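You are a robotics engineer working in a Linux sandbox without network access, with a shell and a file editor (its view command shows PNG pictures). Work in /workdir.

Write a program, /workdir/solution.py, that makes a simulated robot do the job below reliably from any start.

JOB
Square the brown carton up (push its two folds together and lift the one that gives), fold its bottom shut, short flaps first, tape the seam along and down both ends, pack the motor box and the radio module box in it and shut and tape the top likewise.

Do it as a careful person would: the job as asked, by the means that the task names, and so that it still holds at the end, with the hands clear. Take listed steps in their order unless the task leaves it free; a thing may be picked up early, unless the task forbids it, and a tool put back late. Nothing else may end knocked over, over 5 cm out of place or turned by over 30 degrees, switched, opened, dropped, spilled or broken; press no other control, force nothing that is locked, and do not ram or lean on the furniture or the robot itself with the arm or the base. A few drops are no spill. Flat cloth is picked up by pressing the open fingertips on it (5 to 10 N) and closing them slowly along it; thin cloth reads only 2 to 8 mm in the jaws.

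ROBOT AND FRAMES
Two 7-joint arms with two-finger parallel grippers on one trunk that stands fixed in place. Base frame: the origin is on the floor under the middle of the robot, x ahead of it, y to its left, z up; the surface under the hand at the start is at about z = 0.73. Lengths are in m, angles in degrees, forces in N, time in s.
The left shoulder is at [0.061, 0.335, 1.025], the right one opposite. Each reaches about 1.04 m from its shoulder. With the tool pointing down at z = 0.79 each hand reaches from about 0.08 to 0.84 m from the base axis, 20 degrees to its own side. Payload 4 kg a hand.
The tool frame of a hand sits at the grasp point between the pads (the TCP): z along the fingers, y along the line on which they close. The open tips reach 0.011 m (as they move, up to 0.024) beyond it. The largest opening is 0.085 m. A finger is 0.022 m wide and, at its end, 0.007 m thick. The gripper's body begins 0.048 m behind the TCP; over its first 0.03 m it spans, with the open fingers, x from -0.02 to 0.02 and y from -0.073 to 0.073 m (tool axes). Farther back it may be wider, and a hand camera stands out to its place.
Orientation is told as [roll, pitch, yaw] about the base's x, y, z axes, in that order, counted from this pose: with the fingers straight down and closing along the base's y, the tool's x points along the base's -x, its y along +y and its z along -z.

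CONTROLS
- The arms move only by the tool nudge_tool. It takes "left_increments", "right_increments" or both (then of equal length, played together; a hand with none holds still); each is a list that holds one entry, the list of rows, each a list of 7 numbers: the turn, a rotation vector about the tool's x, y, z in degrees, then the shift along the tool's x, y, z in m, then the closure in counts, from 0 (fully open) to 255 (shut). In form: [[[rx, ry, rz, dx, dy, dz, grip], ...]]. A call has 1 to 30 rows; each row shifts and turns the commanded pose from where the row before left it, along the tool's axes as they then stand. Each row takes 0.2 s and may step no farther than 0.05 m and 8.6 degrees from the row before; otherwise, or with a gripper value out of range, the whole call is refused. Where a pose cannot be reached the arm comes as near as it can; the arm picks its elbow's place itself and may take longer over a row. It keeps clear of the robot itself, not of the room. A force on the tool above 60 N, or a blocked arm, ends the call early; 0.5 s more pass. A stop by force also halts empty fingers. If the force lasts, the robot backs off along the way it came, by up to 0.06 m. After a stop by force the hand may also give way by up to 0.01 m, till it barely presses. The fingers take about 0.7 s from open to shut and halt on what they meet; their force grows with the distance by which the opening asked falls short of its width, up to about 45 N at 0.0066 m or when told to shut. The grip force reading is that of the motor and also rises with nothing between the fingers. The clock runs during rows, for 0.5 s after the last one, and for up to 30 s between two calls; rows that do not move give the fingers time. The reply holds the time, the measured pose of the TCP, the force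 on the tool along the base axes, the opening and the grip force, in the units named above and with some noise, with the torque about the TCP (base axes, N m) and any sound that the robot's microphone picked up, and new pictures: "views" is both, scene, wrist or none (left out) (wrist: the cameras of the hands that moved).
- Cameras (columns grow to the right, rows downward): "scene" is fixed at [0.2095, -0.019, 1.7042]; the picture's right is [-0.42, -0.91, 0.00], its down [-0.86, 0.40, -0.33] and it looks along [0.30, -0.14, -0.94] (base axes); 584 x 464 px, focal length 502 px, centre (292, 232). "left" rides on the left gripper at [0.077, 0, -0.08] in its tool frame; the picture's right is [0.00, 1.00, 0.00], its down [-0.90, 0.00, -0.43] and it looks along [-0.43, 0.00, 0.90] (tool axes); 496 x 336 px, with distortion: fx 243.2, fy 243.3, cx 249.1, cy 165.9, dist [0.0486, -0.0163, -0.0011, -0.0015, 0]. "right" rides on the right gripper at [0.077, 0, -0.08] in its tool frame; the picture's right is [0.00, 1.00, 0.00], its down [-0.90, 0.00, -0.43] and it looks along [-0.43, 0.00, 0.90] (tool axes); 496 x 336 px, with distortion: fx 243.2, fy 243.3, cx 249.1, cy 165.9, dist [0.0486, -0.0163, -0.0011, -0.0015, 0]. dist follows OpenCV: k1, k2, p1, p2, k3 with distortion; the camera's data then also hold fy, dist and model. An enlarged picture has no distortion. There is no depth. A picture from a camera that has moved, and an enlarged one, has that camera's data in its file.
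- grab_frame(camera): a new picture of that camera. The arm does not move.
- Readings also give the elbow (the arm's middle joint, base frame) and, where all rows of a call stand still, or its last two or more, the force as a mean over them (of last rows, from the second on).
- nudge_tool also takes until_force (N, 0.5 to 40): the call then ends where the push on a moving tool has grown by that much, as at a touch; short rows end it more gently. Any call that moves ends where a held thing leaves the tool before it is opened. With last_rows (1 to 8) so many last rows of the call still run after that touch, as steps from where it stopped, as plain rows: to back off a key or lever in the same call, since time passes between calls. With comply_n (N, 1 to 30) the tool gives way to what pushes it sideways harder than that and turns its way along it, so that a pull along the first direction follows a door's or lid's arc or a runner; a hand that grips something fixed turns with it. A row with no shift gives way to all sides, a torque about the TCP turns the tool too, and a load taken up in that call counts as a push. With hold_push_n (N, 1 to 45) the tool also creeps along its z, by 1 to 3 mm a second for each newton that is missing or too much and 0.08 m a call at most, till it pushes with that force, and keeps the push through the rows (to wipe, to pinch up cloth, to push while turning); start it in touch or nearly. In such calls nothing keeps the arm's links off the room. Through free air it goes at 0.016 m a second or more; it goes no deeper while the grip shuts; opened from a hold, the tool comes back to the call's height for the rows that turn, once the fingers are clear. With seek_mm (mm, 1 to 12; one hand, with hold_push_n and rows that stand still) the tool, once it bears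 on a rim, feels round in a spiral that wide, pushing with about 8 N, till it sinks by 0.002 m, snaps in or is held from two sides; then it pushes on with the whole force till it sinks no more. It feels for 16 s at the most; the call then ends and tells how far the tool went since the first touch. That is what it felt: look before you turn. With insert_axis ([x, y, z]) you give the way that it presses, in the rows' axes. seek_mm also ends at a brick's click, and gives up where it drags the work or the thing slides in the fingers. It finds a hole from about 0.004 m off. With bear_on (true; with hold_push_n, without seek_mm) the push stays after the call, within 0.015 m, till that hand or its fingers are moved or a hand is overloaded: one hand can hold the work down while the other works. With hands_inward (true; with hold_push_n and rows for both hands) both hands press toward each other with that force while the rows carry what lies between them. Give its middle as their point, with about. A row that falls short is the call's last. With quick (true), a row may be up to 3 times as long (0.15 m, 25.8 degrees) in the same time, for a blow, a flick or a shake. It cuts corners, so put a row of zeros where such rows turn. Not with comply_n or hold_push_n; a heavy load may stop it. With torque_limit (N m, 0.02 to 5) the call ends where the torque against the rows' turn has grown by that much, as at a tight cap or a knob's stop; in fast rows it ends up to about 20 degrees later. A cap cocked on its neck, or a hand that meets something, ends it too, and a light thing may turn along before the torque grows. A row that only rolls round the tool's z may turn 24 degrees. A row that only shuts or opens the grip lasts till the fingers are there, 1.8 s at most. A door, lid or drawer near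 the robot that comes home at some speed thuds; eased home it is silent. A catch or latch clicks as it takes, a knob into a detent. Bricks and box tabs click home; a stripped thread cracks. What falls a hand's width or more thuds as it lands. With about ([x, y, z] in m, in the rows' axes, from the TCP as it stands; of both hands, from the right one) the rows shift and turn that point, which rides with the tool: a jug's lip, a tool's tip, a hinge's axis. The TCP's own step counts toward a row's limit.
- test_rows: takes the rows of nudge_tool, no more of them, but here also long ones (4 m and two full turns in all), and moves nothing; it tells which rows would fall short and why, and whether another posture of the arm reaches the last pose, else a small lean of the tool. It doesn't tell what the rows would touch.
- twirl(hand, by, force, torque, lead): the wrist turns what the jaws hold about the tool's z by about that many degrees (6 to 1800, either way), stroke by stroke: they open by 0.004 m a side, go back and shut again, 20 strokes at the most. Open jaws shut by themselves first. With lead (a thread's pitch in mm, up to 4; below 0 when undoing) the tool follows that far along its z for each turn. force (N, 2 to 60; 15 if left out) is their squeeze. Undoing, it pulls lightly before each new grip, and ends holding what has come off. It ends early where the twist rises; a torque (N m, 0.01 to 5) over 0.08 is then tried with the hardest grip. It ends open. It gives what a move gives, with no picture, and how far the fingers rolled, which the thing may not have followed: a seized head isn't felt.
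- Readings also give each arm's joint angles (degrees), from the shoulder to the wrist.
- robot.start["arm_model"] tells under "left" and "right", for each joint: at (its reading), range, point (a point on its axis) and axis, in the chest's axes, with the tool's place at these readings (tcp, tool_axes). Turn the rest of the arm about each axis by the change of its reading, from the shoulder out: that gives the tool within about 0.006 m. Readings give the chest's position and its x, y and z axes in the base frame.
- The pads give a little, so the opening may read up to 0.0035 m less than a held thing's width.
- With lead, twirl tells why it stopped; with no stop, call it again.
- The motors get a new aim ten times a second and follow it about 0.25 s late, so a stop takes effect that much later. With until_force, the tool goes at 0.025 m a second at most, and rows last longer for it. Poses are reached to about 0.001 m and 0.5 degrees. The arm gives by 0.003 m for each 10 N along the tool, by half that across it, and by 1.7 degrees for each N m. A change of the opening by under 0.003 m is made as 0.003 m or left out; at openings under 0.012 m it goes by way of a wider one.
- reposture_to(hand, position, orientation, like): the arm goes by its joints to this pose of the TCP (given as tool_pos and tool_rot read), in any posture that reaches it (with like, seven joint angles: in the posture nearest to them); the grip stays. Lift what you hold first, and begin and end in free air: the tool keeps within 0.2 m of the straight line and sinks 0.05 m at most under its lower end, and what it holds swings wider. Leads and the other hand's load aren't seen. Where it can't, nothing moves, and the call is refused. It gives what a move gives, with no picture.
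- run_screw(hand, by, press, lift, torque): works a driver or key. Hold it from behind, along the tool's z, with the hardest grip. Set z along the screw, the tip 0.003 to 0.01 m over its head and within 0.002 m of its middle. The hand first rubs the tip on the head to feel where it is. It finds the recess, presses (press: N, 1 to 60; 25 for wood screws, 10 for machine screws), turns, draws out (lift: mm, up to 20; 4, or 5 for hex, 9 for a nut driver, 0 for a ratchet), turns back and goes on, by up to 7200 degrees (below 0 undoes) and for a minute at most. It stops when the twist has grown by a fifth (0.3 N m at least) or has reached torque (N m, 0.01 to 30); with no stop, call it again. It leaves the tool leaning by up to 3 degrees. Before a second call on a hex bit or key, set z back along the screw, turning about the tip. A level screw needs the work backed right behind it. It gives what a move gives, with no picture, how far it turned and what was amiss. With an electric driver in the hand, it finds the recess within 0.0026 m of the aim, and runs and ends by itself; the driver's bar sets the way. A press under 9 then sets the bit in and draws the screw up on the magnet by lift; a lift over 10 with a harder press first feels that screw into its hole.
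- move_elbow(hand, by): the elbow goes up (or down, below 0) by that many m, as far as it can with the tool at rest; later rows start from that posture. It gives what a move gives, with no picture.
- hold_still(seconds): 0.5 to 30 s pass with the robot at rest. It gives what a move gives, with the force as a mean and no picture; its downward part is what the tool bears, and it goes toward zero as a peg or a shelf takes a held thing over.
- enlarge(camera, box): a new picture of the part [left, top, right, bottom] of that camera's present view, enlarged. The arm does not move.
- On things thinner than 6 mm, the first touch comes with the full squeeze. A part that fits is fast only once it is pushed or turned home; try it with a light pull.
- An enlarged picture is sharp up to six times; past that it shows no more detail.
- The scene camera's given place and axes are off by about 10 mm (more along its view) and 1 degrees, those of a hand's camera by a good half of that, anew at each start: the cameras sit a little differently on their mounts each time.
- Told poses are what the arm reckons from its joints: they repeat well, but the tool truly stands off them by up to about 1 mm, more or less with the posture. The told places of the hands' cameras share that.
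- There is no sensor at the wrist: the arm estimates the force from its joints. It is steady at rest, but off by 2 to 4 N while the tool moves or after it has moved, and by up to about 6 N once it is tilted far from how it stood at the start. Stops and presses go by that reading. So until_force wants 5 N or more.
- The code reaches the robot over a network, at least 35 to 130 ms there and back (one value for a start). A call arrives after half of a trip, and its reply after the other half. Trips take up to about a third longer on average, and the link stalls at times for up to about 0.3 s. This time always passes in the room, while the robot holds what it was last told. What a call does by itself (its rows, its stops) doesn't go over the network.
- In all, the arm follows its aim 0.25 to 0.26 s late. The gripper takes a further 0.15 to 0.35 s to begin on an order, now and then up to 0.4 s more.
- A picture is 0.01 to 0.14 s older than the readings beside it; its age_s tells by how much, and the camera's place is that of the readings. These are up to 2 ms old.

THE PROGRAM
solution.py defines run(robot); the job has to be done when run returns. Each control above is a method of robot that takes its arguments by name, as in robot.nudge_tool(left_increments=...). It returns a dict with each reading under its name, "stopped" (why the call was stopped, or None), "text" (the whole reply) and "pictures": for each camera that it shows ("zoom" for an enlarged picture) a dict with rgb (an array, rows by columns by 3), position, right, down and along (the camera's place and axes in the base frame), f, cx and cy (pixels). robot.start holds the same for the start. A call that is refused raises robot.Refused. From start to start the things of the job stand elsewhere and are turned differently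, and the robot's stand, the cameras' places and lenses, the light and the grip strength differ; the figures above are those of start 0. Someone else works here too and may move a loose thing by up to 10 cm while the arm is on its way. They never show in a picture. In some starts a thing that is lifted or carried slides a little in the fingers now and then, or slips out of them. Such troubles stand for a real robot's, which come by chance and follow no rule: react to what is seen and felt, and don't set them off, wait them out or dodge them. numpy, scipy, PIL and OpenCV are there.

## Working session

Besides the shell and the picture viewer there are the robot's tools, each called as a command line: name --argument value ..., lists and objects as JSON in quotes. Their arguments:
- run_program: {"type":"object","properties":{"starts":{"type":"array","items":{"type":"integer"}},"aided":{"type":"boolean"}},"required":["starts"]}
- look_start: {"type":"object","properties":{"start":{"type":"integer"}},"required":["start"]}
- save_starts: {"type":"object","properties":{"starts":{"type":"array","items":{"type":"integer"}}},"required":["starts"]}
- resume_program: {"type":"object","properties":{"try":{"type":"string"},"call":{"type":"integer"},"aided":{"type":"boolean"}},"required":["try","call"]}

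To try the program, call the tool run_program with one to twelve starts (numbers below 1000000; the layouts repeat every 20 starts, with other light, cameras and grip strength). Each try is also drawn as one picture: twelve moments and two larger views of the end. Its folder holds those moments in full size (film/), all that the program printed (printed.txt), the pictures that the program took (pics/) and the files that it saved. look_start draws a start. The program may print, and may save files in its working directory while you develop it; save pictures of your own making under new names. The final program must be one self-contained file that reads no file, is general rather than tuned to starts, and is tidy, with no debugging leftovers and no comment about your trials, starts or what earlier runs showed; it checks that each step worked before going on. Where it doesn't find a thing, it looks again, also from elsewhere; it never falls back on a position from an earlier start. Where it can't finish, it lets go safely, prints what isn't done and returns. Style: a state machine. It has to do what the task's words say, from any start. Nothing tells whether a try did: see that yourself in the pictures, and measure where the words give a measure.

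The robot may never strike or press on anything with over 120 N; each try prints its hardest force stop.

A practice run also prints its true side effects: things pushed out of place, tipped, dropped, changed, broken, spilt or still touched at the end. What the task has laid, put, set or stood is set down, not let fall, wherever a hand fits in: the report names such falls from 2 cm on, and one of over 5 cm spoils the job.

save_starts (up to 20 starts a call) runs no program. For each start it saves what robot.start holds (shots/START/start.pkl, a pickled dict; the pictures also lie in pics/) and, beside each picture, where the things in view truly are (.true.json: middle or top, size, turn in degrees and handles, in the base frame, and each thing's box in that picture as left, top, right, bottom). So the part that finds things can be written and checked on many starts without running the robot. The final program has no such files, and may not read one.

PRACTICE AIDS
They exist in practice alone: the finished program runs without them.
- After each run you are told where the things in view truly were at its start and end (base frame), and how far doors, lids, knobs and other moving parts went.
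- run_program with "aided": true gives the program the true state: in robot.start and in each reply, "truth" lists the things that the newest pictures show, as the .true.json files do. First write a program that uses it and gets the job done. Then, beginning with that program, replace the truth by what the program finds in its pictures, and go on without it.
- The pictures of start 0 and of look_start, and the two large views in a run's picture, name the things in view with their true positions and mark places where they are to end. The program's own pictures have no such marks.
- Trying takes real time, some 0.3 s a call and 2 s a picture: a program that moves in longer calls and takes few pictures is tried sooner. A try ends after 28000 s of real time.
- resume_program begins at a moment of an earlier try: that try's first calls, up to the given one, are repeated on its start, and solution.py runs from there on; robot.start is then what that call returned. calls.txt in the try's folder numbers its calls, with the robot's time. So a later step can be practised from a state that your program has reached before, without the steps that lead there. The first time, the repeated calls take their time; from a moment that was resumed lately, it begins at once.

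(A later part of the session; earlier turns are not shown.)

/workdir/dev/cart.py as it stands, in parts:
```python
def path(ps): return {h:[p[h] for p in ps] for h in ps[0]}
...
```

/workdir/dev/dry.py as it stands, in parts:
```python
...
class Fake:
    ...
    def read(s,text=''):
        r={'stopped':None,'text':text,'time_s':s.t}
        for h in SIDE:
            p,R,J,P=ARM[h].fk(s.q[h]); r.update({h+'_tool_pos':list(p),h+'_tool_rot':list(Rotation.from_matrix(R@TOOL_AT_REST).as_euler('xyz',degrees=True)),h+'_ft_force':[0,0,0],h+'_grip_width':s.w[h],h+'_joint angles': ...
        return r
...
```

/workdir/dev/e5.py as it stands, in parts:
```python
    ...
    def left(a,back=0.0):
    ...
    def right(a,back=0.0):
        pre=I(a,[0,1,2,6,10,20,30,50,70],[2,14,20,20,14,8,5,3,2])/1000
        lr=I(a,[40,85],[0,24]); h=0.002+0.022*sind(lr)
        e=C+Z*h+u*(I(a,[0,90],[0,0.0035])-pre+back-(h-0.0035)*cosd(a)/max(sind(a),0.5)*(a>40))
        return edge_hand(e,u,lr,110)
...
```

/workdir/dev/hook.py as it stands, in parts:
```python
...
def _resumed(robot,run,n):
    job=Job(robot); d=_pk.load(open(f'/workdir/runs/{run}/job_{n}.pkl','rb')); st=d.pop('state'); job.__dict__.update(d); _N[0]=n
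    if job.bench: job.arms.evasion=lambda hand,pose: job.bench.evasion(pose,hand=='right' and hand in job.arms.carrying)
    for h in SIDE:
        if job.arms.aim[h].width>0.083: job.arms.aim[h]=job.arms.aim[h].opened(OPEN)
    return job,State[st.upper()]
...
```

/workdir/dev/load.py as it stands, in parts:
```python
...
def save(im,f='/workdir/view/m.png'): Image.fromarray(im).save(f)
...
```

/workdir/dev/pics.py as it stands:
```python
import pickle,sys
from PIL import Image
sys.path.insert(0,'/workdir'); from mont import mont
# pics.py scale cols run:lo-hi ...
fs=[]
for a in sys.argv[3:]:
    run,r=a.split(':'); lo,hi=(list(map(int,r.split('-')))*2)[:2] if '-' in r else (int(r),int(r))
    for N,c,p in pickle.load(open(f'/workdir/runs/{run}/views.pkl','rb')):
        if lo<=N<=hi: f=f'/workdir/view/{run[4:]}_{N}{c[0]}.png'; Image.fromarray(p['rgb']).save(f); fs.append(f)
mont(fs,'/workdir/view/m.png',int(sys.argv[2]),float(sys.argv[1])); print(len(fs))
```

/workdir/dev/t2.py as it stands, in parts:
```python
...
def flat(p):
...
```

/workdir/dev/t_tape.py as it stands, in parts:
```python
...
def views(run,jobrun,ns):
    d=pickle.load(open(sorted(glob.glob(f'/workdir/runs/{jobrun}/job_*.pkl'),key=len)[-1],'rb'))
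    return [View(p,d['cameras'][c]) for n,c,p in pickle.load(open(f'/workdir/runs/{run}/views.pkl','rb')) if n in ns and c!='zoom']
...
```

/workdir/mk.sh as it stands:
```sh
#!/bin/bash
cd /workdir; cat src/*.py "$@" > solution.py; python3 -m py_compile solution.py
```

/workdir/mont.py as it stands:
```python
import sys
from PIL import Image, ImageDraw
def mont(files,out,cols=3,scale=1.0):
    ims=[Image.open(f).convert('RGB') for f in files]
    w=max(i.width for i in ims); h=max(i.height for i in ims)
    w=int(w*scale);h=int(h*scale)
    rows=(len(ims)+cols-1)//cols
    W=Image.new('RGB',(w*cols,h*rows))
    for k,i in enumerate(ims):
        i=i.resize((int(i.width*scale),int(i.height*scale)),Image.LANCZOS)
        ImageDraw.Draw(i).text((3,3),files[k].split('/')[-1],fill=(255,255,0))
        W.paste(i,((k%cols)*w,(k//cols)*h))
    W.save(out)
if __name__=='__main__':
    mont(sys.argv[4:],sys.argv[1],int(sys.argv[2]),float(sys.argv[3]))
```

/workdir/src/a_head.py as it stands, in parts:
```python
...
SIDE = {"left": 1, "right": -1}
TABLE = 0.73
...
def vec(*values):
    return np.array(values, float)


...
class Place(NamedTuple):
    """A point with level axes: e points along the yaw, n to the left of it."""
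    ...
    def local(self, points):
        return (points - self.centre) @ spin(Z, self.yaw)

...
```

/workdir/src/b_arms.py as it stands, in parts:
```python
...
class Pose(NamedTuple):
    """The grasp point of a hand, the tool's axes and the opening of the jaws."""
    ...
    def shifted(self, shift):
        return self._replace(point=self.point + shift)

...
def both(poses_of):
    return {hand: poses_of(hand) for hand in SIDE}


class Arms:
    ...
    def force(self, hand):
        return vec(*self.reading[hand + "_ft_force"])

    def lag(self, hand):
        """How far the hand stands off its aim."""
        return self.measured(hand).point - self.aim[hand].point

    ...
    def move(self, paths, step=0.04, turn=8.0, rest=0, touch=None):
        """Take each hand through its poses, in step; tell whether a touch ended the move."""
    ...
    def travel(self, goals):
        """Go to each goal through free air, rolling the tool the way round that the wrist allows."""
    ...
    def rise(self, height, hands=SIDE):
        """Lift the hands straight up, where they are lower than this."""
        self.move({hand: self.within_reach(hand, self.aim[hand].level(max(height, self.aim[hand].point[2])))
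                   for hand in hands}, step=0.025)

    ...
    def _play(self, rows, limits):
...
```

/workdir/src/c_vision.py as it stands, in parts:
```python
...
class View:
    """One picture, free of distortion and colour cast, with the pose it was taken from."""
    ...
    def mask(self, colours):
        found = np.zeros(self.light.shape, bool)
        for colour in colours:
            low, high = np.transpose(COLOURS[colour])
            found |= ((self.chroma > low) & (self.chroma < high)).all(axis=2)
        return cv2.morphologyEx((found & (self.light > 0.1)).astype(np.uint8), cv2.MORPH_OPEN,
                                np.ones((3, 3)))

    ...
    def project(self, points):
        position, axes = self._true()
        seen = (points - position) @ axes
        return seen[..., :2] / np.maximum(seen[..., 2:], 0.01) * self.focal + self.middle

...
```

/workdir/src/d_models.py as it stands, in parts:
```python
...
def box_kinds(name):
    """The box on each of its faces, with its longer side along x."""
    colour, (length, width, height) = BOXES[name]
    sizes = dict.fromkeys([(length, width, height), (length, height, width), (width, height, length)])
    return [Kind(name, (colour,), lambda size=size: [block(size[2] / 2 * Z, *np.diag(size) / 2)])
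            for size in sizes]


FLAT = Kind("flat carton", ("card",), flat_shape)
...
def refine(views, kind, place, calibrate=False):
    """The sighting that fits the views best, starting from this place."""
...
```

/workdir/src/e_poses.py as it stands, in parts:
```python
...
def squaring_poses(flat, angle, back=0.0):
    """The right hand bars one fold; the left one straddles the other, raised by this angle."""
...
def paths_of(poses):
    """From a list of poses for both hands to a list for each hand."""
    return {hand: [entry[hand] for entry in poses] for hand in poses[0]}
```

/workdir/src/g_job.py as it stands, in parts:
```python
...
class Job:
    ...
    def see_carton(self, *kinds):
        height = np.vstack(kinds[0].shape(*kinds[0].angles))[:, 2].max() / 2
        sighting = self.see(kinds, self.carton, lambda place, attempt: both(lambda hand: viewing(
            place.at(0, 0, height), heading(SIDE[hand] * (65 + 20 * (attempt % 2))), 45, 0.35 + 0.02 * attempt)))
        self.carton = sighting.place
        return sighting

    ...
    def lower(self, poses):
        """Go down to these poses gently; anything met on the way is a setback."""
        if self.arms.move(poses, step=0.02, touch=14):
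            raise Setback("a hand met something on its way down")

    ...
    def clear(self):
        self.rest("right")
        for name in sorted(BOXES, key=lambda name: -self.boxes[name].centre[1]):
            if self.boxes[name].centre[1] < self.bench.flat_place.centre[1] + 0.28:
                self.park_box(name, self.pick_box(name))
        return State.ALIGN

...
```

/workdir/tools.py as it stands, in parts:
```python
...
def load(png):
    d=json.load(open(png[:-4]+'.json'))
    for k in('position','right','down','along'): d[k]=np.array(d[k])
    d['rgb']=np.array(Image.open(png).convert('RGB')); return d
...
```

```bash
cd /workdir; grep -v "experiment" runs/077_start7/log.txt | cut -c1-200
```

```text
   [91] saw flat carton [0.385 0.028] -91.2 [] q=0.93 moved 1 err [-0.2  1.3] -0.2  (0.2s)
0 shear [2.0, 2.0] front [-68.7   0.    2. ] -91.0 F [-1.  3.  1.] [ 1. -3. -1.] lag [-0.2  1.3 -0.5] [-0.8 -0.9 -0.3]
0.6 shear [2.0, 2.0] front [-68.7   0.    2. ] -91.0 F [-1. 16.  2.] [ -0. -15.  -0.] lag [ 1.   6.9 -0.9] [-1.6 -7.6 -1.4]
1 shear [2.0, 2.0] front [-68.7   0.    2. ] -91.0 F [-0. 23. -0.] [ -1. -22.   2.] lag [ 0.7 11.2 -0.5] [ -2.2 -12.   -1.7]
1.5 shear [2.0, 2.0] front [-68.7   0.    2. ] -91.0 F [ 0. 29. -0.] [ -1. -29.   3.] lag [ 1.8 14.5 -0.5] [ -2.  -15.7  -1.9]
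2 shear [3.3, 3.3000000000000114] front [-68.7   0.    2. ] -91.0 F [ 1. 36.  1.] [ -0. -37.   4.] lag [ 2.7 18.1 -0.4] [ -2.2 -19.5  -1.9]
3 shear [4.3, 4.300000000000011] front [-68.7   0.    2. ] -91.0 F [ 2. 40.  2.] [ -0. -42.   6.] lag [ 2.6 19.9 -0.5] [ -2.3 -21.8  -1.9]
4 shear [5.4, 5.400000000000006] front [-68.7   0.    2. ] -91.0 F [ 1. 43.  3.] [ -1. -45.   6.] lag [ 3.3 21.6  0.2] [ -2.3 -24.1  -1.8]
5 shear [6.4, 6.400000000000006] front [-68.7   0.    2. ] -91.0 F [ 1. 43.  2.] [ -1. -45.   6.] lag [ 3.4 21.8  0.3] [ -2.3 -24.1  -1.8]
6 shear [7.3, 7.300000000000011] front [-68.7   0.    2. ] -91.0 F [ 2. 42.  2.] [ -1. -45.   6.] lag [ 3.6 21.6  0.2] [ -2.3 -24.   -1.8]
7 shear [8.2, 8.199999999999989] front [-68.7   0.    2. ] -91.0 F [ 1. 35.  4.] [  0. -38.   5.] lag [ 3.1 17.7  0.4] [ -2.2 -19.7  -1.9]
8 shear [9.2, 9.199999999999989] front [-68.7   0.    2. ] -91.0 F [ 1. 27.  3.] [ -1. -29.   3.] lag [ 2.7 14.4  0.7] [ -2.  -15.4  -2. ]
10 shear [10.9, 10.900000000000006] front [-68.7   0.    2. ] -91.0 F [ 0. 21.  2.] [ -0. -22.   1.] lag [ 1.3 11.3  0.1] [ -1.8 -11.5  -2. ]
12 shear [12.7, 12.599999999999994] front [-68.7   0.    2. ] -91.0 F [ 0. 20.  3.] [ -0. -20.  -1.] lag [ 1.1 10.  -0.2] [ -1.7 -10.5  -1.9]
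15 shear [15.5, 15.5] front [-68.7   0.    2. ] -91.0 F [-1. 18.  3.] [ -0. -19.   0.] lag [1.1 8.8 0.4] [-1.7 -8.6 -2. ]
20 shear [20.1, 20.099999999999994] front [-68.7   0.    2. ] -91.0 F [ 1. 14.  4.] [ -0. -14.  -1.] lag [0.8 6.8 0.2] [-1.4 -6.6 -1.9]
30 shear [29.3, 29.30000000000001] front [-58.7   0.2  48. ] -91.0 F [ 0. 12.  5.] [  1. -10.  -2.] lag [0.9 5.8 0.6] [-1.1 -5.1 -1.6]
40 shear [39.2, 39.19999999999999] front [-49.7   0.4  63. ] -92.0 F [-1. 13.  7.] [ -0. -10.  -1.] lag [1.1 5.8 2.7] [-1.7 -5.2 -1.9]
```

```bash
cd /workdir; cat > dev/x.py <<'E'
def experiment(robot):
    job,st=_resumed(robot,'075_start7',88); arms=job.arms
    R=_pk.load(open('/workdir/runs/075_start7/rows.pkl','rb')); r=[x for x in R if x[0]==100][0]
    arms.aim={h:Pose(*r[1][h][0]) for h in SIDE}; flat=Place(vec(0.384,0.028,TABLE),-91.3)
    def show(tag):
        F=[arms.force(h).round(0) for h in SIDE]; _FRESH.clear(); robot.grab_frame(camera='scene')
        lw=[(k[13:],v['now'],(1000*flat.local(vec(*v['centre']))).round().tolist()) for k,v in _T.items() if k in('brown carton left wall','brown carton back wall') and k in _FRESH]
        print(tag,'shear',lw,'F',*F,'lag',*[(1000*arms.lag(h)).round(1) for h in SIDE])
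    show(6); robot.grab_frame(camera='left'); robot.grab_frame(camera='right')
    rows=[{h:Pose(*p) for h,p in row.items()} for row in r[2]]
    for lo,hi in ((0,4),(4,8),(8,14)):
        arms._play(rows[lo:hi],{}); show(hi)
E
./mk.sh dev/hook.py dev/x.py
```

```text
(no output)
```

resume_program --try "075_start7" --call 99 --aided true

```text
start 7: the program ran to its end; ended at 153 s after 9 calls; force stops 0; side effects: carton back is still touched; carton left is still touched; picture: runs/078_start7/film.png
truly, at the start (base frame, m): brown carton middle [0.328, -0.105, 0.732], turned -97.0 degrees; motor box middle [0.464, 0.113, 0.75], turned 70.0 degrees; brown carton inside top [0.286, -0.1, 0.803], turned -97.0 degrees; radio module box middle [0.311, 0.097, 0.746], turned -174.0 degrees; carton leaflet middle [0.645, -0.132, 0.863], turned -89.0 degrees; brown carton back top flap middle [0.395, -0.254, 0.741], turned to 0.0 degrees (shut 90.0, open 0.0); brown carton front top flap middle [0.411, -0.115, 0.732], turned to 0.0 degrees (shut 90.0, open 0.0); brown carton back wall middle [0.311, -0.244, 0.741], turned to 178.0 degrees (shut 90.0, open 0.0); brown carton left top flap middle [0.411, -0.085, 0.738], turned to 0.0 degrees (shut 90.0, open 0.0); folded orange t-shirt middle [0.39, 0.418, 0.761], turned -89.0 degrees; folded orange t-shirt middle [0.393, 0.422, 0.74], turned -91.0 degrees; brown carton left wall middle [0.332, -0.075, 0.738], turned to 2.0 degrees (shut 90.0, open 0.0); red tape gun middle [0.518, -0.494, 0.759], turned -7.0 degrees; brown carton back bottom flap middle [0.228, -0.234, 0.741], turned to 0.0 degrees (shut 90.0, open 0.0); brown carton front bottom flap middle [0.245, -0.095, 0.732],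 turned to 0.0 degrees (shut 90.0, open 0.0); brown carton left bottom flap middle [0.252, -0.066, 0.738], turned to 0.0 degrees (shut 90.0, open 0.0)
truly, at the end (base frame, m): brown carton middle [0.386, 0.084, 0.799], turned -91.0 degrees; motor box middle [0.571, 0.34, 0.75], turned -1.0 degrees; brown carton inside top [0.343, 0.064, 0.868], turned -91.0 degrees; radio module box middle [0.571, 0.458, 0.746], turned -180.0 degrees; brown carton left wall middle [0.386, 0.111, 0.814], turned to 2.0 degrees (shut 90.0, open 0.0); brown carton right wall middle [0.381, -0.08, 0.751], turned to 2.0 degrees (shut 90.0, open 0.0); brown carton left top flap middle [0.466, 0.109, 0.814], turned to 0.0 degrees (shut 90.0, open 0.0); brown carton left bottom flap middle [0.306, 0.113, 0.814], turned to 0.0 degrees (shut 90.0, open 0.0); brown carton back wall middle [0.382, -0.052, 0.766], turned to 178.0 degrees (shut 90.0, open 0.0); brown carton right bottom flap middle [0.302, -0.077, 0.752], turned to 0.0 degrees (shut 90.0, open 0.0); brown carton right top flap middle [0.461, -0.081, 0.751], turned to 0.1 degrees (shut 90.0, open 0.0); brown carton front top flap middle [0.469, 0.082, 0.799], turned to 0.1 degrees (shut 90.0, open 0.0); brown carton front bottom flap middle [0.302, 0.086, 0.799], turned to 0.1 degrees (shut 90.0, open 0.0); brown carton back bottom flap middle [0.298, -0.05, 0.766], turned to 0.0 degrees (shut 90.0, open 0.0); brown carton back top flap middle [0.466, -0.055, 0.766], turned to 0.0 degrees (shut 90.0, open 0.0); carton leaflet middle [0.645, -0.132, 0.863], turned -89.0 degrees
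truly, parts that move: brown carton back top flap turns from 90 (shut) to 0 (open) degrees: 0 at the start, 0 to 0 on the way, 0 at the end; brown carton front top flap turns from 90 (shut) to 0 (open) degrees: 0 at the start, 0 to 0.1 on the way, 0.1 at the end; brown carton back wall turns from 90 (shut) to 0 (open) degrees: 178 at the start, 178 to 178 on the way, 178 at the end; brown carton left top flap turns from 90 (shut) to 0 (open) degrees: 0 at the start, 0 to 0 on the way, 0 at the end; brown carton left wall turns from 90 (shut) to 0 (open) degrees: 2 at the start, 2 to 2 on the way, 2 at the end; brown carton back bottom flap turns from 90 (shut) to 0 (open) degrees: 0 at the start, 0 to 0 on the way, 0 at the end; brown carton front bottom flap turns from 90 (shut) to 0 (open) degrees: 0 at the start, 0 to 0.1 on the way, 0.1 at the end; brown carton left bottom flap turns from 90 (shut) to 0 (open) degrees: 0 at the start, 0 to 0 on the way, 0 at the end
```

```bash
cd /workdir; grep -v "experiment" runs/078_start7/log.txt | cut -c1-250
```

```text
6 shear [('left wall', 2.0, [-101.0, 2.0, 24.0]), ('back wall', 178.0, [68.0, -0.0, 14.0])] F [ 1. 42.  2.] [ -1. -44.   2.] lag [ 3.8 21.3  2.7] [ -2.7 -23.7  -1.6]
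4 shear [('left wall', 2.0, [-98.0, -0.0, 40.0]), ('back wall', 178.0, [71.0, -0.0, 20.0])] F [ 1. 21.  2.] [  0. -21.  -3.] lag [1.1 9.7 2.1] [ -2.2 -10.8  -1.7]
8 shear [('left wall', 2.0, [-93.0, -0.0, 58.0]), ('back wall', 178.0, [74.0, -0.0, 27.0])] F [ 2. 17.  4.] [  0. -16.  -4.] lag [1.1 7.8 2.1] [-1.9 -8.5 -1.6]
14 shear [('left wall', 2.0, [-83.0, 0.0, 84.0]), ('back wall', 178.0, [80.0, -0.0, 36.0])] F [ 0. 19.  5.] [ -0. -18.  -4.] lag [1.2 9.3 3.8] [-1.3 -9.  -1.9]
```

```bash
cd /workdir; python3 - <<'E'
s=open('/workdir/dev/x.py').read()
s=s[:s.index("    show(6)")]+'''    for extra in (0.002,0.004,0.006,0.008):
        arms.move(squaring_poses(flat,6,back=-extra),rest=2); show(extra)
'''
open('/workdir/dev/x.py','w').write(s)
E
./mk.sh dev/hook.py dev/x.py; python3 - <<'E'
import sys; sys.path.insert(0,'/workdir')
from mont import mont; import glob
fs=sorted(glob.glob('/workdir/runs/078_start7/pics/*left.png')+glob.glob('/workdir/runs/078_start7/pics/*right.png'))[-2:]; print(fs); mont(fs,'/workdir/view/m.png',2,1.5)
E
```

```text
['/workdir/runs/078_start7/pics/127_left.png', '/workdir/runs/078_start7/pics/128_right.png']
```

resume_program --try "075_start7" --call 99 --aided true

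```text
start 7: the program ran to its end; ended at 152 s after 8 calls; force stops 0; side effects: none; picture: runs/079_start7/film.png
truly, at the start (base frame, m): brown carton middle [0.328, -0.105, 0.732], turned -97.0 degrees; motor box middle [0.464, 0.113, 0.75], turned 70.0 degrees; brown carton inside top [0.286, -0.1, 0.803], turned -97.0 degrees; radio module box middle [0.311, 0.097, 0.746], turned -174.0 degrees; carton leaflet middle [0.645, -0.132, 0.863], turned -89.0 degrees; brown carton back top flap middle [0.395, -0.254, 0.741], turned to 0.0 degrees (shut 90.0, open 0.0); brown carton front top flap middle [0.411, -0.115, 0.732], turned to 0.0 degrees (shut 90.0, open 0.0); brown carton back wall middle [0.311, -0.244, 0.741], turned to 178.0 degrees (shut 90.0, open 0.0); brown carton left top flap middle [0.411, -0.085, 0.738], turned to 0.0 degrees (shut 90.0, open 0.0); folded orange t-shirt middle [0.39, 0.418, 0.761], turned -89.0 degrees; folded orange t-shirt middle [0.393, 0.422, 0.74], turned -91.0 degrees; brown carton left wall middle [0.332, -0.075, 0.738], turned to 2.0 degrees (shut 90.0, open 0.0); red tape gun middle [0.518, -0.494, 0.759], turned -7.0 degrees; brown carton back bottom flap middle [0.228, -0.234, 0.741], turned to 0.0 degrees (shut 90.0, open 0.0); brown carton front bottom flap middle [0.245, -0.095, 0.732], turned to 0.0 degrees (shut 90.0, open 0.0); brown carton left bottom flap middle [0.252, -0.066, 0.738], turned to 0.0 degrees (shut 90.0, open 0.0)
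truly, at the end (base frame, m): brown carton middle [0.387, 0.169, 0.732], turned -91.0 degrees; motor box middle [0.571, 0.34, 0.75], turned -1.0 degrees; brown carton inside top [0.345, 0.17, 0.803], turned -91.0 degrees; radio module box middle [0.571, 0.458, 0.746], turned -180.0 degrees; brown carton left wall middle [0.388, 0.199, 0.738], turned to 2.0 degrees (shut 90.0, open 0.0); brown carton front bottom flap middle [0.304, 0.171, 0.732], turned to 0.1 degrees (shut 90.0, open 0.0); brown carton front top flap middle [0.471, 0.168, 0.732], turned to 0.2 degrees (shut 90.0, open 0.0); brown carton left bottom flap middle [0.308, 0.201, 0.738], turned to -0.0 degrees (shut 90.0, open 0.0); brown carton left top flap middle [0.468, 0.198, 0.738], turned to 0.0 degrees (shut 90.0, open 0.0); brown carton right wall middle [0.384, -0.001, 0.734], turned to 2.0 degrees (shut 90.0, open 0.0); brown carton back wall middle [0.385, 0.029, 0.741], turned to 178.0 degrees (shut 90.0, open 0.0); brown carton right bottom flap middle [0.304, 0.001, 0.734], turned to 0.1 degrees (shut 90.0, open 0.0); brown carton right top flap middle [0.464, -0.002, 0.734], turned to 0.3 degrees (shut 90.0, open 0.0); brown carton back bottom flap middle [0.301, 0.031, 0.741], turned to 0.0 degrees (shut 90.0, open 0.0); brown carton back top flap middle [0.469, 0.028, 0.741], turned to 0.0 degrees (shut 90.0, open 0.0); carton leaflet middle [0.645, -0.132, 0.863], turned -89.0 degrees
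truly, parts that move: brown carton back top flap turns from 90 (shut) to 0 (open) degrees: 0 at the start, 0 to 0 on the way, 0 at the end; brown carton front top flap turns from 90 (shut) to 0 (open) degrees: 0 at the start, 0 to 0.2 on the way, 0.2 at the end; brown carton back wall turns from 90 (shut) to 0 (open) degrees: 178 at the start, 178 to 178 on the way, 178 at the end; brown carton left top flap turns from 90 (shut) to 0 (open) degrees: 0 at the start, 0 to 0 on the way, 0 at the end; brown carton left wall turns from 90 (shut) to 0 (open) degrees: 2 at the start, 2 to 2 on the way, 2 at the end; brown carton back bottom flap turns from 90 (shut) to 0 (open) degrees: 0 at the start, 0 to 0 on the way, 0 at the end; brown carton front bottom flap turns from 90 (shut) to 0 (open) degrees: 0 at the start, 0 to 0.1 on the way, 0.1 at the end; brown carton left bottom flap turns from 90 (shut) to 0 (open) degrees: 0 at the start, 0 to 0 on the way, -0 at the end
```

```bash
cd /workdir; grep -v "experiment" runs/079_start7/log.txt | cut -c1-250
```

```text
0.002 shear [('left wall', 2.0, [-101.0, 2.0, 24.0]), ('back wall', 178.0, [68.0, -0.0, 14.0])] F [ 1. 46.  2.] [ -1. -48.   3.] lag [ 4.  22.7  2.7] [ -2.2 -25.7  -1.6]
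0.004 shear [('left wall', 2.0, [-101.0, 2.0, 24.0]), ('back wall', 178.0, [68.0, -0.0, 14.0])] F [ 2. 48.  3.] [ -1. -51.   4.] lag [ 3.9 24.6  2.4] [ -2.3 -27.6  -1.6]
0.006 shear [('left wall', 2.0, [-101.0, 3.0, 25.0]), ('back wall', 178.0, [68.0, 1.0, 14.0])] F [ 2. 52.  3.] [  0. -54.   4.] lag [ 4.7 25.9  2.9] [ -2.3 -29.5  -1.6]
0.008 shear [('left wall', 2.0, [-165.0, 0.0, 8.0]), ('back wall', 178.0, [5.0, 1.0, 11.0])] F [ 1. -3. -4.] [ 0. 10.  5.] lag [-2.3 -0.8  2.5] [0.5 6.2 4.2]
```

View /workdir/view/m.png

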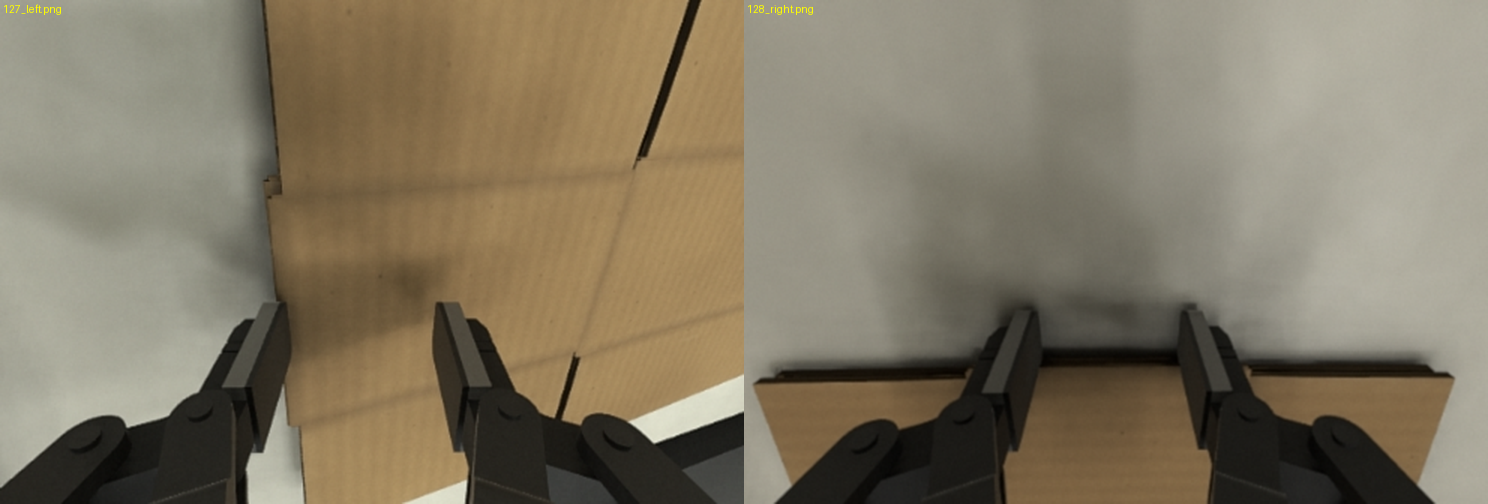

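```bash
cd /workdir; cat > dev/x.py <<'E'
def experiment(robot):
    job,st=_resumed(robot,'075_start7',88); arms=job.arms
    sighting=job.see_carton(FLAT); flat=job.carton
    def show(tag,pic=True):
        F=[arms.force(h).round(0) for h in SIDE]; _FRESH.clear(); pic and robot.grab_frame(camera='scene')
        lw=[(v['now'],(1000*flat.local(vec(*v['centre']))).round().tolist()) for k,v in _T.items() if k in('brown carton left wall',) and k in _FRESH]
        print(tag,'shear',lw,'F',*F,'lag',*[(1000*arms.lag(h)).round(1) for h in SIDE])
    def P(a,dz,back=0):
        p=squaring_poses(flat,a,back); p['left']=p['left'].shifted(dz*Z); return p
    ready=squaring_poses(flat,0,back=0.014)
    arms.rise(ready["left"].point[2]+0.1); arms.travel(both(lambda hand: ready[hand].shifted(0.1*Z))); job.lower(ready)
    for dz in (0.0015,0.0005,-0.001,-0.0025,-0.004):
        arms.move(P(0,dz,0.014),rest=2); show(('ready',dz),False)
        arms.move(P(0,dz),step=0.003,rest=2); show(('touch',dz),False)
        arms.move(paths_of([P(a,dz) for a in (0.3,0.6,1,1.5,2,3,4,5,6)]),rest=2); show(('six',dz))
        arms.move(paths_of([P(a,dz) for a in (5,4,3,2,1.5,1,0.6,0.3,0)]),rest=2); arms.move(P(0,dz,0.014),step=0.003,rest=2); show('back')
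E
./mk.sh dev/hook.py dev/x.py
```

```text
(no output)
```

resume_program --try "075_start7" --call 88 --aided true

```text
start 7: the program ran to its end; ended at 198 s after 42 calls; force stops 0; side effects: none; picture: runs/080_start7/film.png
truly, at the start (base frame, m): brown carton middle [0.328, -0.105, 0.732], turned -97.0 degrees; motor box middle [0.464, 0.113, 0.75], turned 70.0 degrees; brown carton inside top [0.286, -0.1, 0.803], turned -97.0 degrees; radio module box middle [0.311, 0.097, 0.746], turned -174.0 degrees; carton leaflet middle [0.645, -0.132, 0.863], turned -89.0 degrees; brown carton back top flap middle [0.395, -0.254, 0.741], turned to 0.0 degrees (shut 90.0, open 0.0); brown carton front top flap middle [0.411, -0.115, 0.732], turned to 0.0 degrees (shut 90.0, open 0.0); brown carton back wall middle [0.311, -0.244, 0.741], turned to 178.0 degrees (shut 90.0, open 0.0); brown carton left top flap middle [0.411, -0.085, 0.738], turned to 0.0 degrees (shut 90.0, open 0.0); folded orange t-shirt middle [0.39, 0.418, 0.761], turned -89.0 degrees; folded orange t-shirt middle [0.393, 0.422, 0.74], turned -91.0 degrees; brown carton left wall middle [0.332, -0.075, 0.738], turned to 2.0 degrees (shut 90.0, open 0.0); red tape gun middle [0.518, -0.494, 0.759], turned -7.0 degrees; brown carton back bottom flap middle [0.228, -0.234, 0.741], turned to 0.0 degrees (shut 90.0, open 0.0); brown carton front bottom flap middle [0.245, -0.095, 0.732], turned to 0.0 degrees (shut 90.0, open 0.0); brown carton left bottom flap middle [0.252, -0.066, 0.738], turned to 0.0 degrees (shut 90.0, open 0.0)
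truly, at the end (base frame, m): motor box middle [0.571, 0.34, 0.75], turned -1.0 degrees; brown carton inside top [0.344, 0.1, 0.803], turned -91.0 degrees; radio module box middle [0.571, 0.458, 0.746], turned -180.0 degrees; brown carton left wall middle [0.386, 0.129, 0.738], turned to 2.0 degrees (shut 90.0, open 0.0); brown carton right wall middle [0.382, -0.071, 0.734], turned to 2.0 degrees (shut 90.0, open 0.0); brown carton left top flap middle [0.466, 0.128, 0.738], turned to 0.0 degrees (shut 90.0, open 0.0); brown carton left bottom flap middle [0.306, 0.131, 0.738], turned to 0.0 degrees (shut 90.0, open 0.0); brown carton right bottom flap middle [0.302, -0.069, 0.734], turned to 0.0 degrees (shut 90.0, open 0.0); brown carton back wall middle [0.383, -0.041, 0.741], turned to 178.0 degrees (shut 90.0, open 0.0); brown carton right top flap middle [0.462, -0.072, 0.734], turned to 0.1 degrees (shut 90.0, open 0.0); brown carton front top flap middle [0.47, 0.098, 0.732], turned to 0.1 degrees (shut 90.0, open 0.0); brown carton front bottom flap middle [0.302, 0.101, 0.732], turned to 0.1 degrees (shut 90.0, open 0.0); brown carton back bottom flap middle [0.299, -0.039, 0.741], turned to 0.0 degrees (shut 90.0, open 0.0); brown carton back top flap middle [0.467, -0.042, 0.741], turned to 0.0 degrees (shut 90.0, open 0.0); folded orange t-shirt middle [0.39, 0.418, 0.761], turned -89.0 degrees; carton leaflet middle [0.645, -0.132, 0.863], turned -89.0 degrees
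truly, parts that move: brown carton back top flap turns from 90 (shut) to 0 (open) degrees: 0 at the start, 0 to 0 on the way, 0 at the end; brown carton front top flap turns from 90 (shut) to 0 (open) degrees: 0 at the start, 0 to 0.1 on the way, 0.1 at the end; brown carton back wall turns from 90 (shut) to 0 (open) degrees: 178 at the start, 172.5 to 178 on the way, 178 at the end; brown carton left top flap turns from 90 (shut) to 0 (open) degrees: 0 at the start, 0 to 0 on the way, 0 at the end; brown carton left wall turns from 90 (shut) to 0 (open) degrees: 2 at the start, 2 to 7.5 on the way, 2 at the end; brown carton back bottom flap turns from 90 (shut) to 0 (open) degrees: 0 at the start, 0 to 0 on the way, 0 at the end; brown carton front bottom flap turns from 90 (shut) to 0 (open) degrees: 0 at the start, 0 to 0.1 on the way, 0.1 at the end; brown carton left bottom flap turns from 90 (shut) to 0 (open) degrees: 0 at the start, 0 to 0 on the way, 0 at the end
```

```bash
cd /workdir; grep -v "experiment" runs/080_start7/log.txt | cut -c1-250
```

```text
   [91] saw flat carton [0.384 0.028] -91.2 [] q=0.95 moved 1 err [-0.5  1.2] -0.2  (0.2s)
('ready', 0.0015) shear [] F [ 1. -0.  1.] [-1. -1. -0.] lag [-0.5  0.4 -0.5] [-0.5 -0.1  0.1]
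('touch', 0.0015) shear [] F [0. 3. 0.] [-0. -5. -1.] lag [-0.2  0.9 -0.6] [-0.7 -0.7 -0.5]
('six', 0.0015) shear [(2.0, [-101.0, 2.0, 25.0])] F [ 2. 43.  2.] [ -2. -46.   6.] lag [ 3.5 21.7  0.2] [ -2.4 -24.3  -1.7]
back shear [(2.0, [-101.0, -0.0, 8.0])] F [ 0. -1.  1.] [ 1.  0. -0.] lag [-1.1 -0.4 -0.4] [-1.1  0.4 -0.7]
('ready', 0.0005) shear [] F [ 0. -1.  1.] [ 1.  0. -0.] lag [-1.1  0.7 -0.2] [-1.2  0.4 -0.8]
('touch', 0.0005) shear [] F [0. 2. 1.] [ 1. -2. -0.] lag [-0.6  1.3 -0.1] [-0.6 -0.5 -0.4]
('six', 0.0005) shear [(7.5, [-101.0, 2.0, 29.0])] F [ 1. 42.  4.] [  1. -45.   8.] lag [ 3.5 21.1  1. ] [ -2.3 -24.4  -1.7]
back shear [(2.0, [-102.0, -0.0, 8.0])] F [ 0. -1.  1.] [ 1. -1. -0.] lag [0.  0.3 0.1] [-0.7  0.4 -0.6]
('ready', -0.001) shear [] F [ 0. -1.  1.] [ 1. -1. -0.] lag [-0.8  0.3  0. ] [-0.8  0.4 -0.7]
('touch', -0.001) shear [] F [1. 3. 2.] [-1. -4.  1.] lag [-0.3  0.9 -0.9] [-0.7 -0.8  0. ]
('six', -0.001) shear [(7.2, [-100.0, 3.0, 28.0])] F [ 1. 43.  4.] [ -2. -47.   9.] lag [ 3.7 20.8  0.6] [ -2.2 -24.7  -1.6]
back shear [(2.0, [-101.0, -0.0, 8.0])] F [ 1. -1.  1.] [ 0. -2. -0.] lag [-0.3  0.1 -0.3] [-0.1  0.8 -0.5]
('ready', -0.0025) shear [] F [ 1. -1.  1.] [ 0. -2. -0.] lag [-0.3  0.1 -0.2] [-0.1  0.8 -0.6]
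('touch', -0.0025) shear [] F [2. 3. 1.] [ 1. -4. -0.] lag [-0.4  0.9  0. ] [-0.7 -1.3 -0.3]
('six', -0.0025) shear [(7.3, [-101.0, 2.0, 28.0])] F [ 1. 42.  3.] [ -0. -46.   6.] lag [ 3.2 21.4  1.2] [ -2.4 -24.5  -1.5]
back shear [(2.0, [-102.0, -0.0, 8.0])] F [ 1. -0.  0.] [-0. -1. -1.] lag [-0.6 -0.1 -0.2] [ 0.   0.9 -0.8]
('ready', -0.004) shear [] F [1. 0. 2.] [-0. -1. -1.] lag [-0.4  0.   0.9] [ 0.   0.8 -0.8]
('touch', -0.004) shear [] F [-0.  3.  4.] [ 1. -4. -1.] lag [-0.9  1.4  0.8] [-0.8 -0.4 -0.1]
('six', -0.004) shear [(6.7, [-101.0, 2.0, 26.0])] F [ 1. 44.  4.] [ -0. -46.   7.] lag [ 2.9 21.6  0.4] [ -2.4 -24.   -1.7]
back shear [(2.0, [-101.0, -0.0, 8.0])] F [ 1. -2.  2.] [ 0. -1. -1.] lag [-0.2  0.4  0.1] [-0.7 -0.1 -0.3]
```

```bash
cd /workdir; awk '/move the boxes/{f=1} f{print} /lay the flat/{exit}' runs/075_start0/log.txt | cut -c1-200; awk '/move the boxes/{f=1} f{print} /lay the flat/{exit}' runs/075_start15/log.txt | cut -c1-200; python3 dev/pics.py 0.9 4 075_start0:58-70 075_start15:50-66
```

```text
move the boxes out of the way
   [38] t=52 [-2, 11, 4, 90, 0, 77, 36] [-11, 17, 10, 108, -28, 63, -61]
   [45] saw motor box [0.496 0.078] -19.7 [] q=1.00 moved 5 err [-0.  -1.1] 2.3  (0.1s)
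   [63] saw radio module box [0.693 0.026] -81.1 [] q=0.77 moved 10 err [ 0.4 -0.7] -0.1  (0.3s)
      [69] stop: stopped in row 4 (left hand): the force on the tool changed by as much as was asked; the commanded pose now lies on the row's line
      at [('clear', 1350), ('pick_box', 1308), ('take', 1233)] (array([0.693, 0.033, 0.778]), [13, 63, -10, 54, -8, 55, 67]) (array([ 0.45 , -0.37 ,  1.059]), [-11, 11, -6, 90, 1, 77, 34])
setback: a hand met something on its way down
move the boxes out of the way
   [76] t=116 [-2, 11, 4, 90, 0, 77, 37] [-11, 11, -6, 90, 1, 77, 35]
   [80] saw radio module box [0.631 0.025] -86.6 [] q=0.90 moved 63 err [ 1.  -1.5] 0.4  (0.2s)
   [86] saw radio module box [0.63  0.026] -86.5 [] q=0.98 moved 1 err [-0.1 -1.3] 0.5  (0.1s)
lay the flat carton ready
move the boxes out of the way
   [39] t=48 [-7, 11, -1, 90, 0, 77, 35] [4, 32, 17, 84, -34, 71, -68]
   [45] saw motor box [0.477 0.133] 72.6 [] q=0.78 moved 5 err [ 0.4 -0.1] -0.4  (0.2s)
   [65] saw radio module box [ 0.423 -0.073] -7.8 [] q=0.70 moved 7 err [0.7 0.5] 0.2  (0.3s)
      at [('clear', 1350), ('pick_box', 1306)] (array([ 0.422, -0.073,  0.865]), [60, 41, 22, 82, -17, 59, -26]) (array([ 0.45 , -0.37 ,  1.061]), [-5, 11, 1, 90, 0, 77, 35])
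setback: the radio module box has moved
move the boxes out of the way
   [73] t=106 [18, 12, 31, 91, -6, 78, 43] [-5, 11, 1, 90, 0, 77, 35]
   [78] saw radio module box [ 0.423 -0.074] -7.9 [] q=0.66 moved 0 err [1.1 0.4] 0.1  (0.3s)
lay the flat carton ready
4
```

View /workdir/view/m.png

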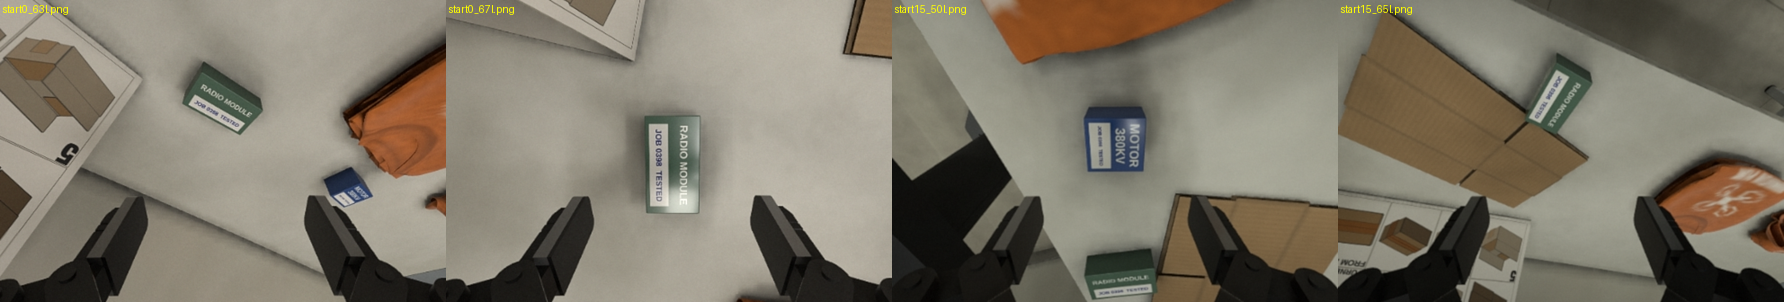

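```bash
cd /workdir; cat > dev/t_box.py <<'E'
exec(open('/workdir/dev/t_tape.py').read().split("if __name__")[0])
from PIL import Image
V=pickle.load(open('/workdir/runs/075_start15/views.pkl','rb')); d=pickle.load(open('/workdir/runs/075_start15/job_39.pkl','rb'))
ims=[]
for n,c,p in V:
    if 64<n<86:
        v=View(p,d['cameras'][c]); s=refine([v],box_kinds('radio module box')[0],Place(vec(0.423,-0.073,TABLE),-7.8)); print(n,s.place,s.score)
        px=v.project(vec(0.422,-0.074,0.75)).astype(int); x,y=max(px[0]-70,0),max(px[1]-70,0)
        im=(v.rgb*170).clip(0,255).astype(np.uint8); m=np.dstack([v.mask(('green',))*255]*3)
        ims.append(np.vstack([im[y:y+140,x:x+140],m[y:y+140,x:x+140]]))
Image.fromarray(np.hstack(ims)).resize((280*len(ims),560)).save('/workdir/view/m.png')
E
python3 dev/t_box.py
```

```text
65 Place(centre=array([ 0.42, -0.07,  0.73]), yaw=np.float64(-7.832669916014166)) 0.671875
70 Place(centre=array([ 0.41, -0.07,  0.73]), yaw=np.float64(-7.9881307990204995)) 0.75
78 Place(centre=array([ 0.42, -0.07,  0.73]), yaw=np.float64(-7.968957675294288)) 0.6774193548387096
83 Place(centre=array([ 0.42, -0.07,  0.73]), yaw=np.float64(-7.876225975759312)) 0.7341772151898734
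```

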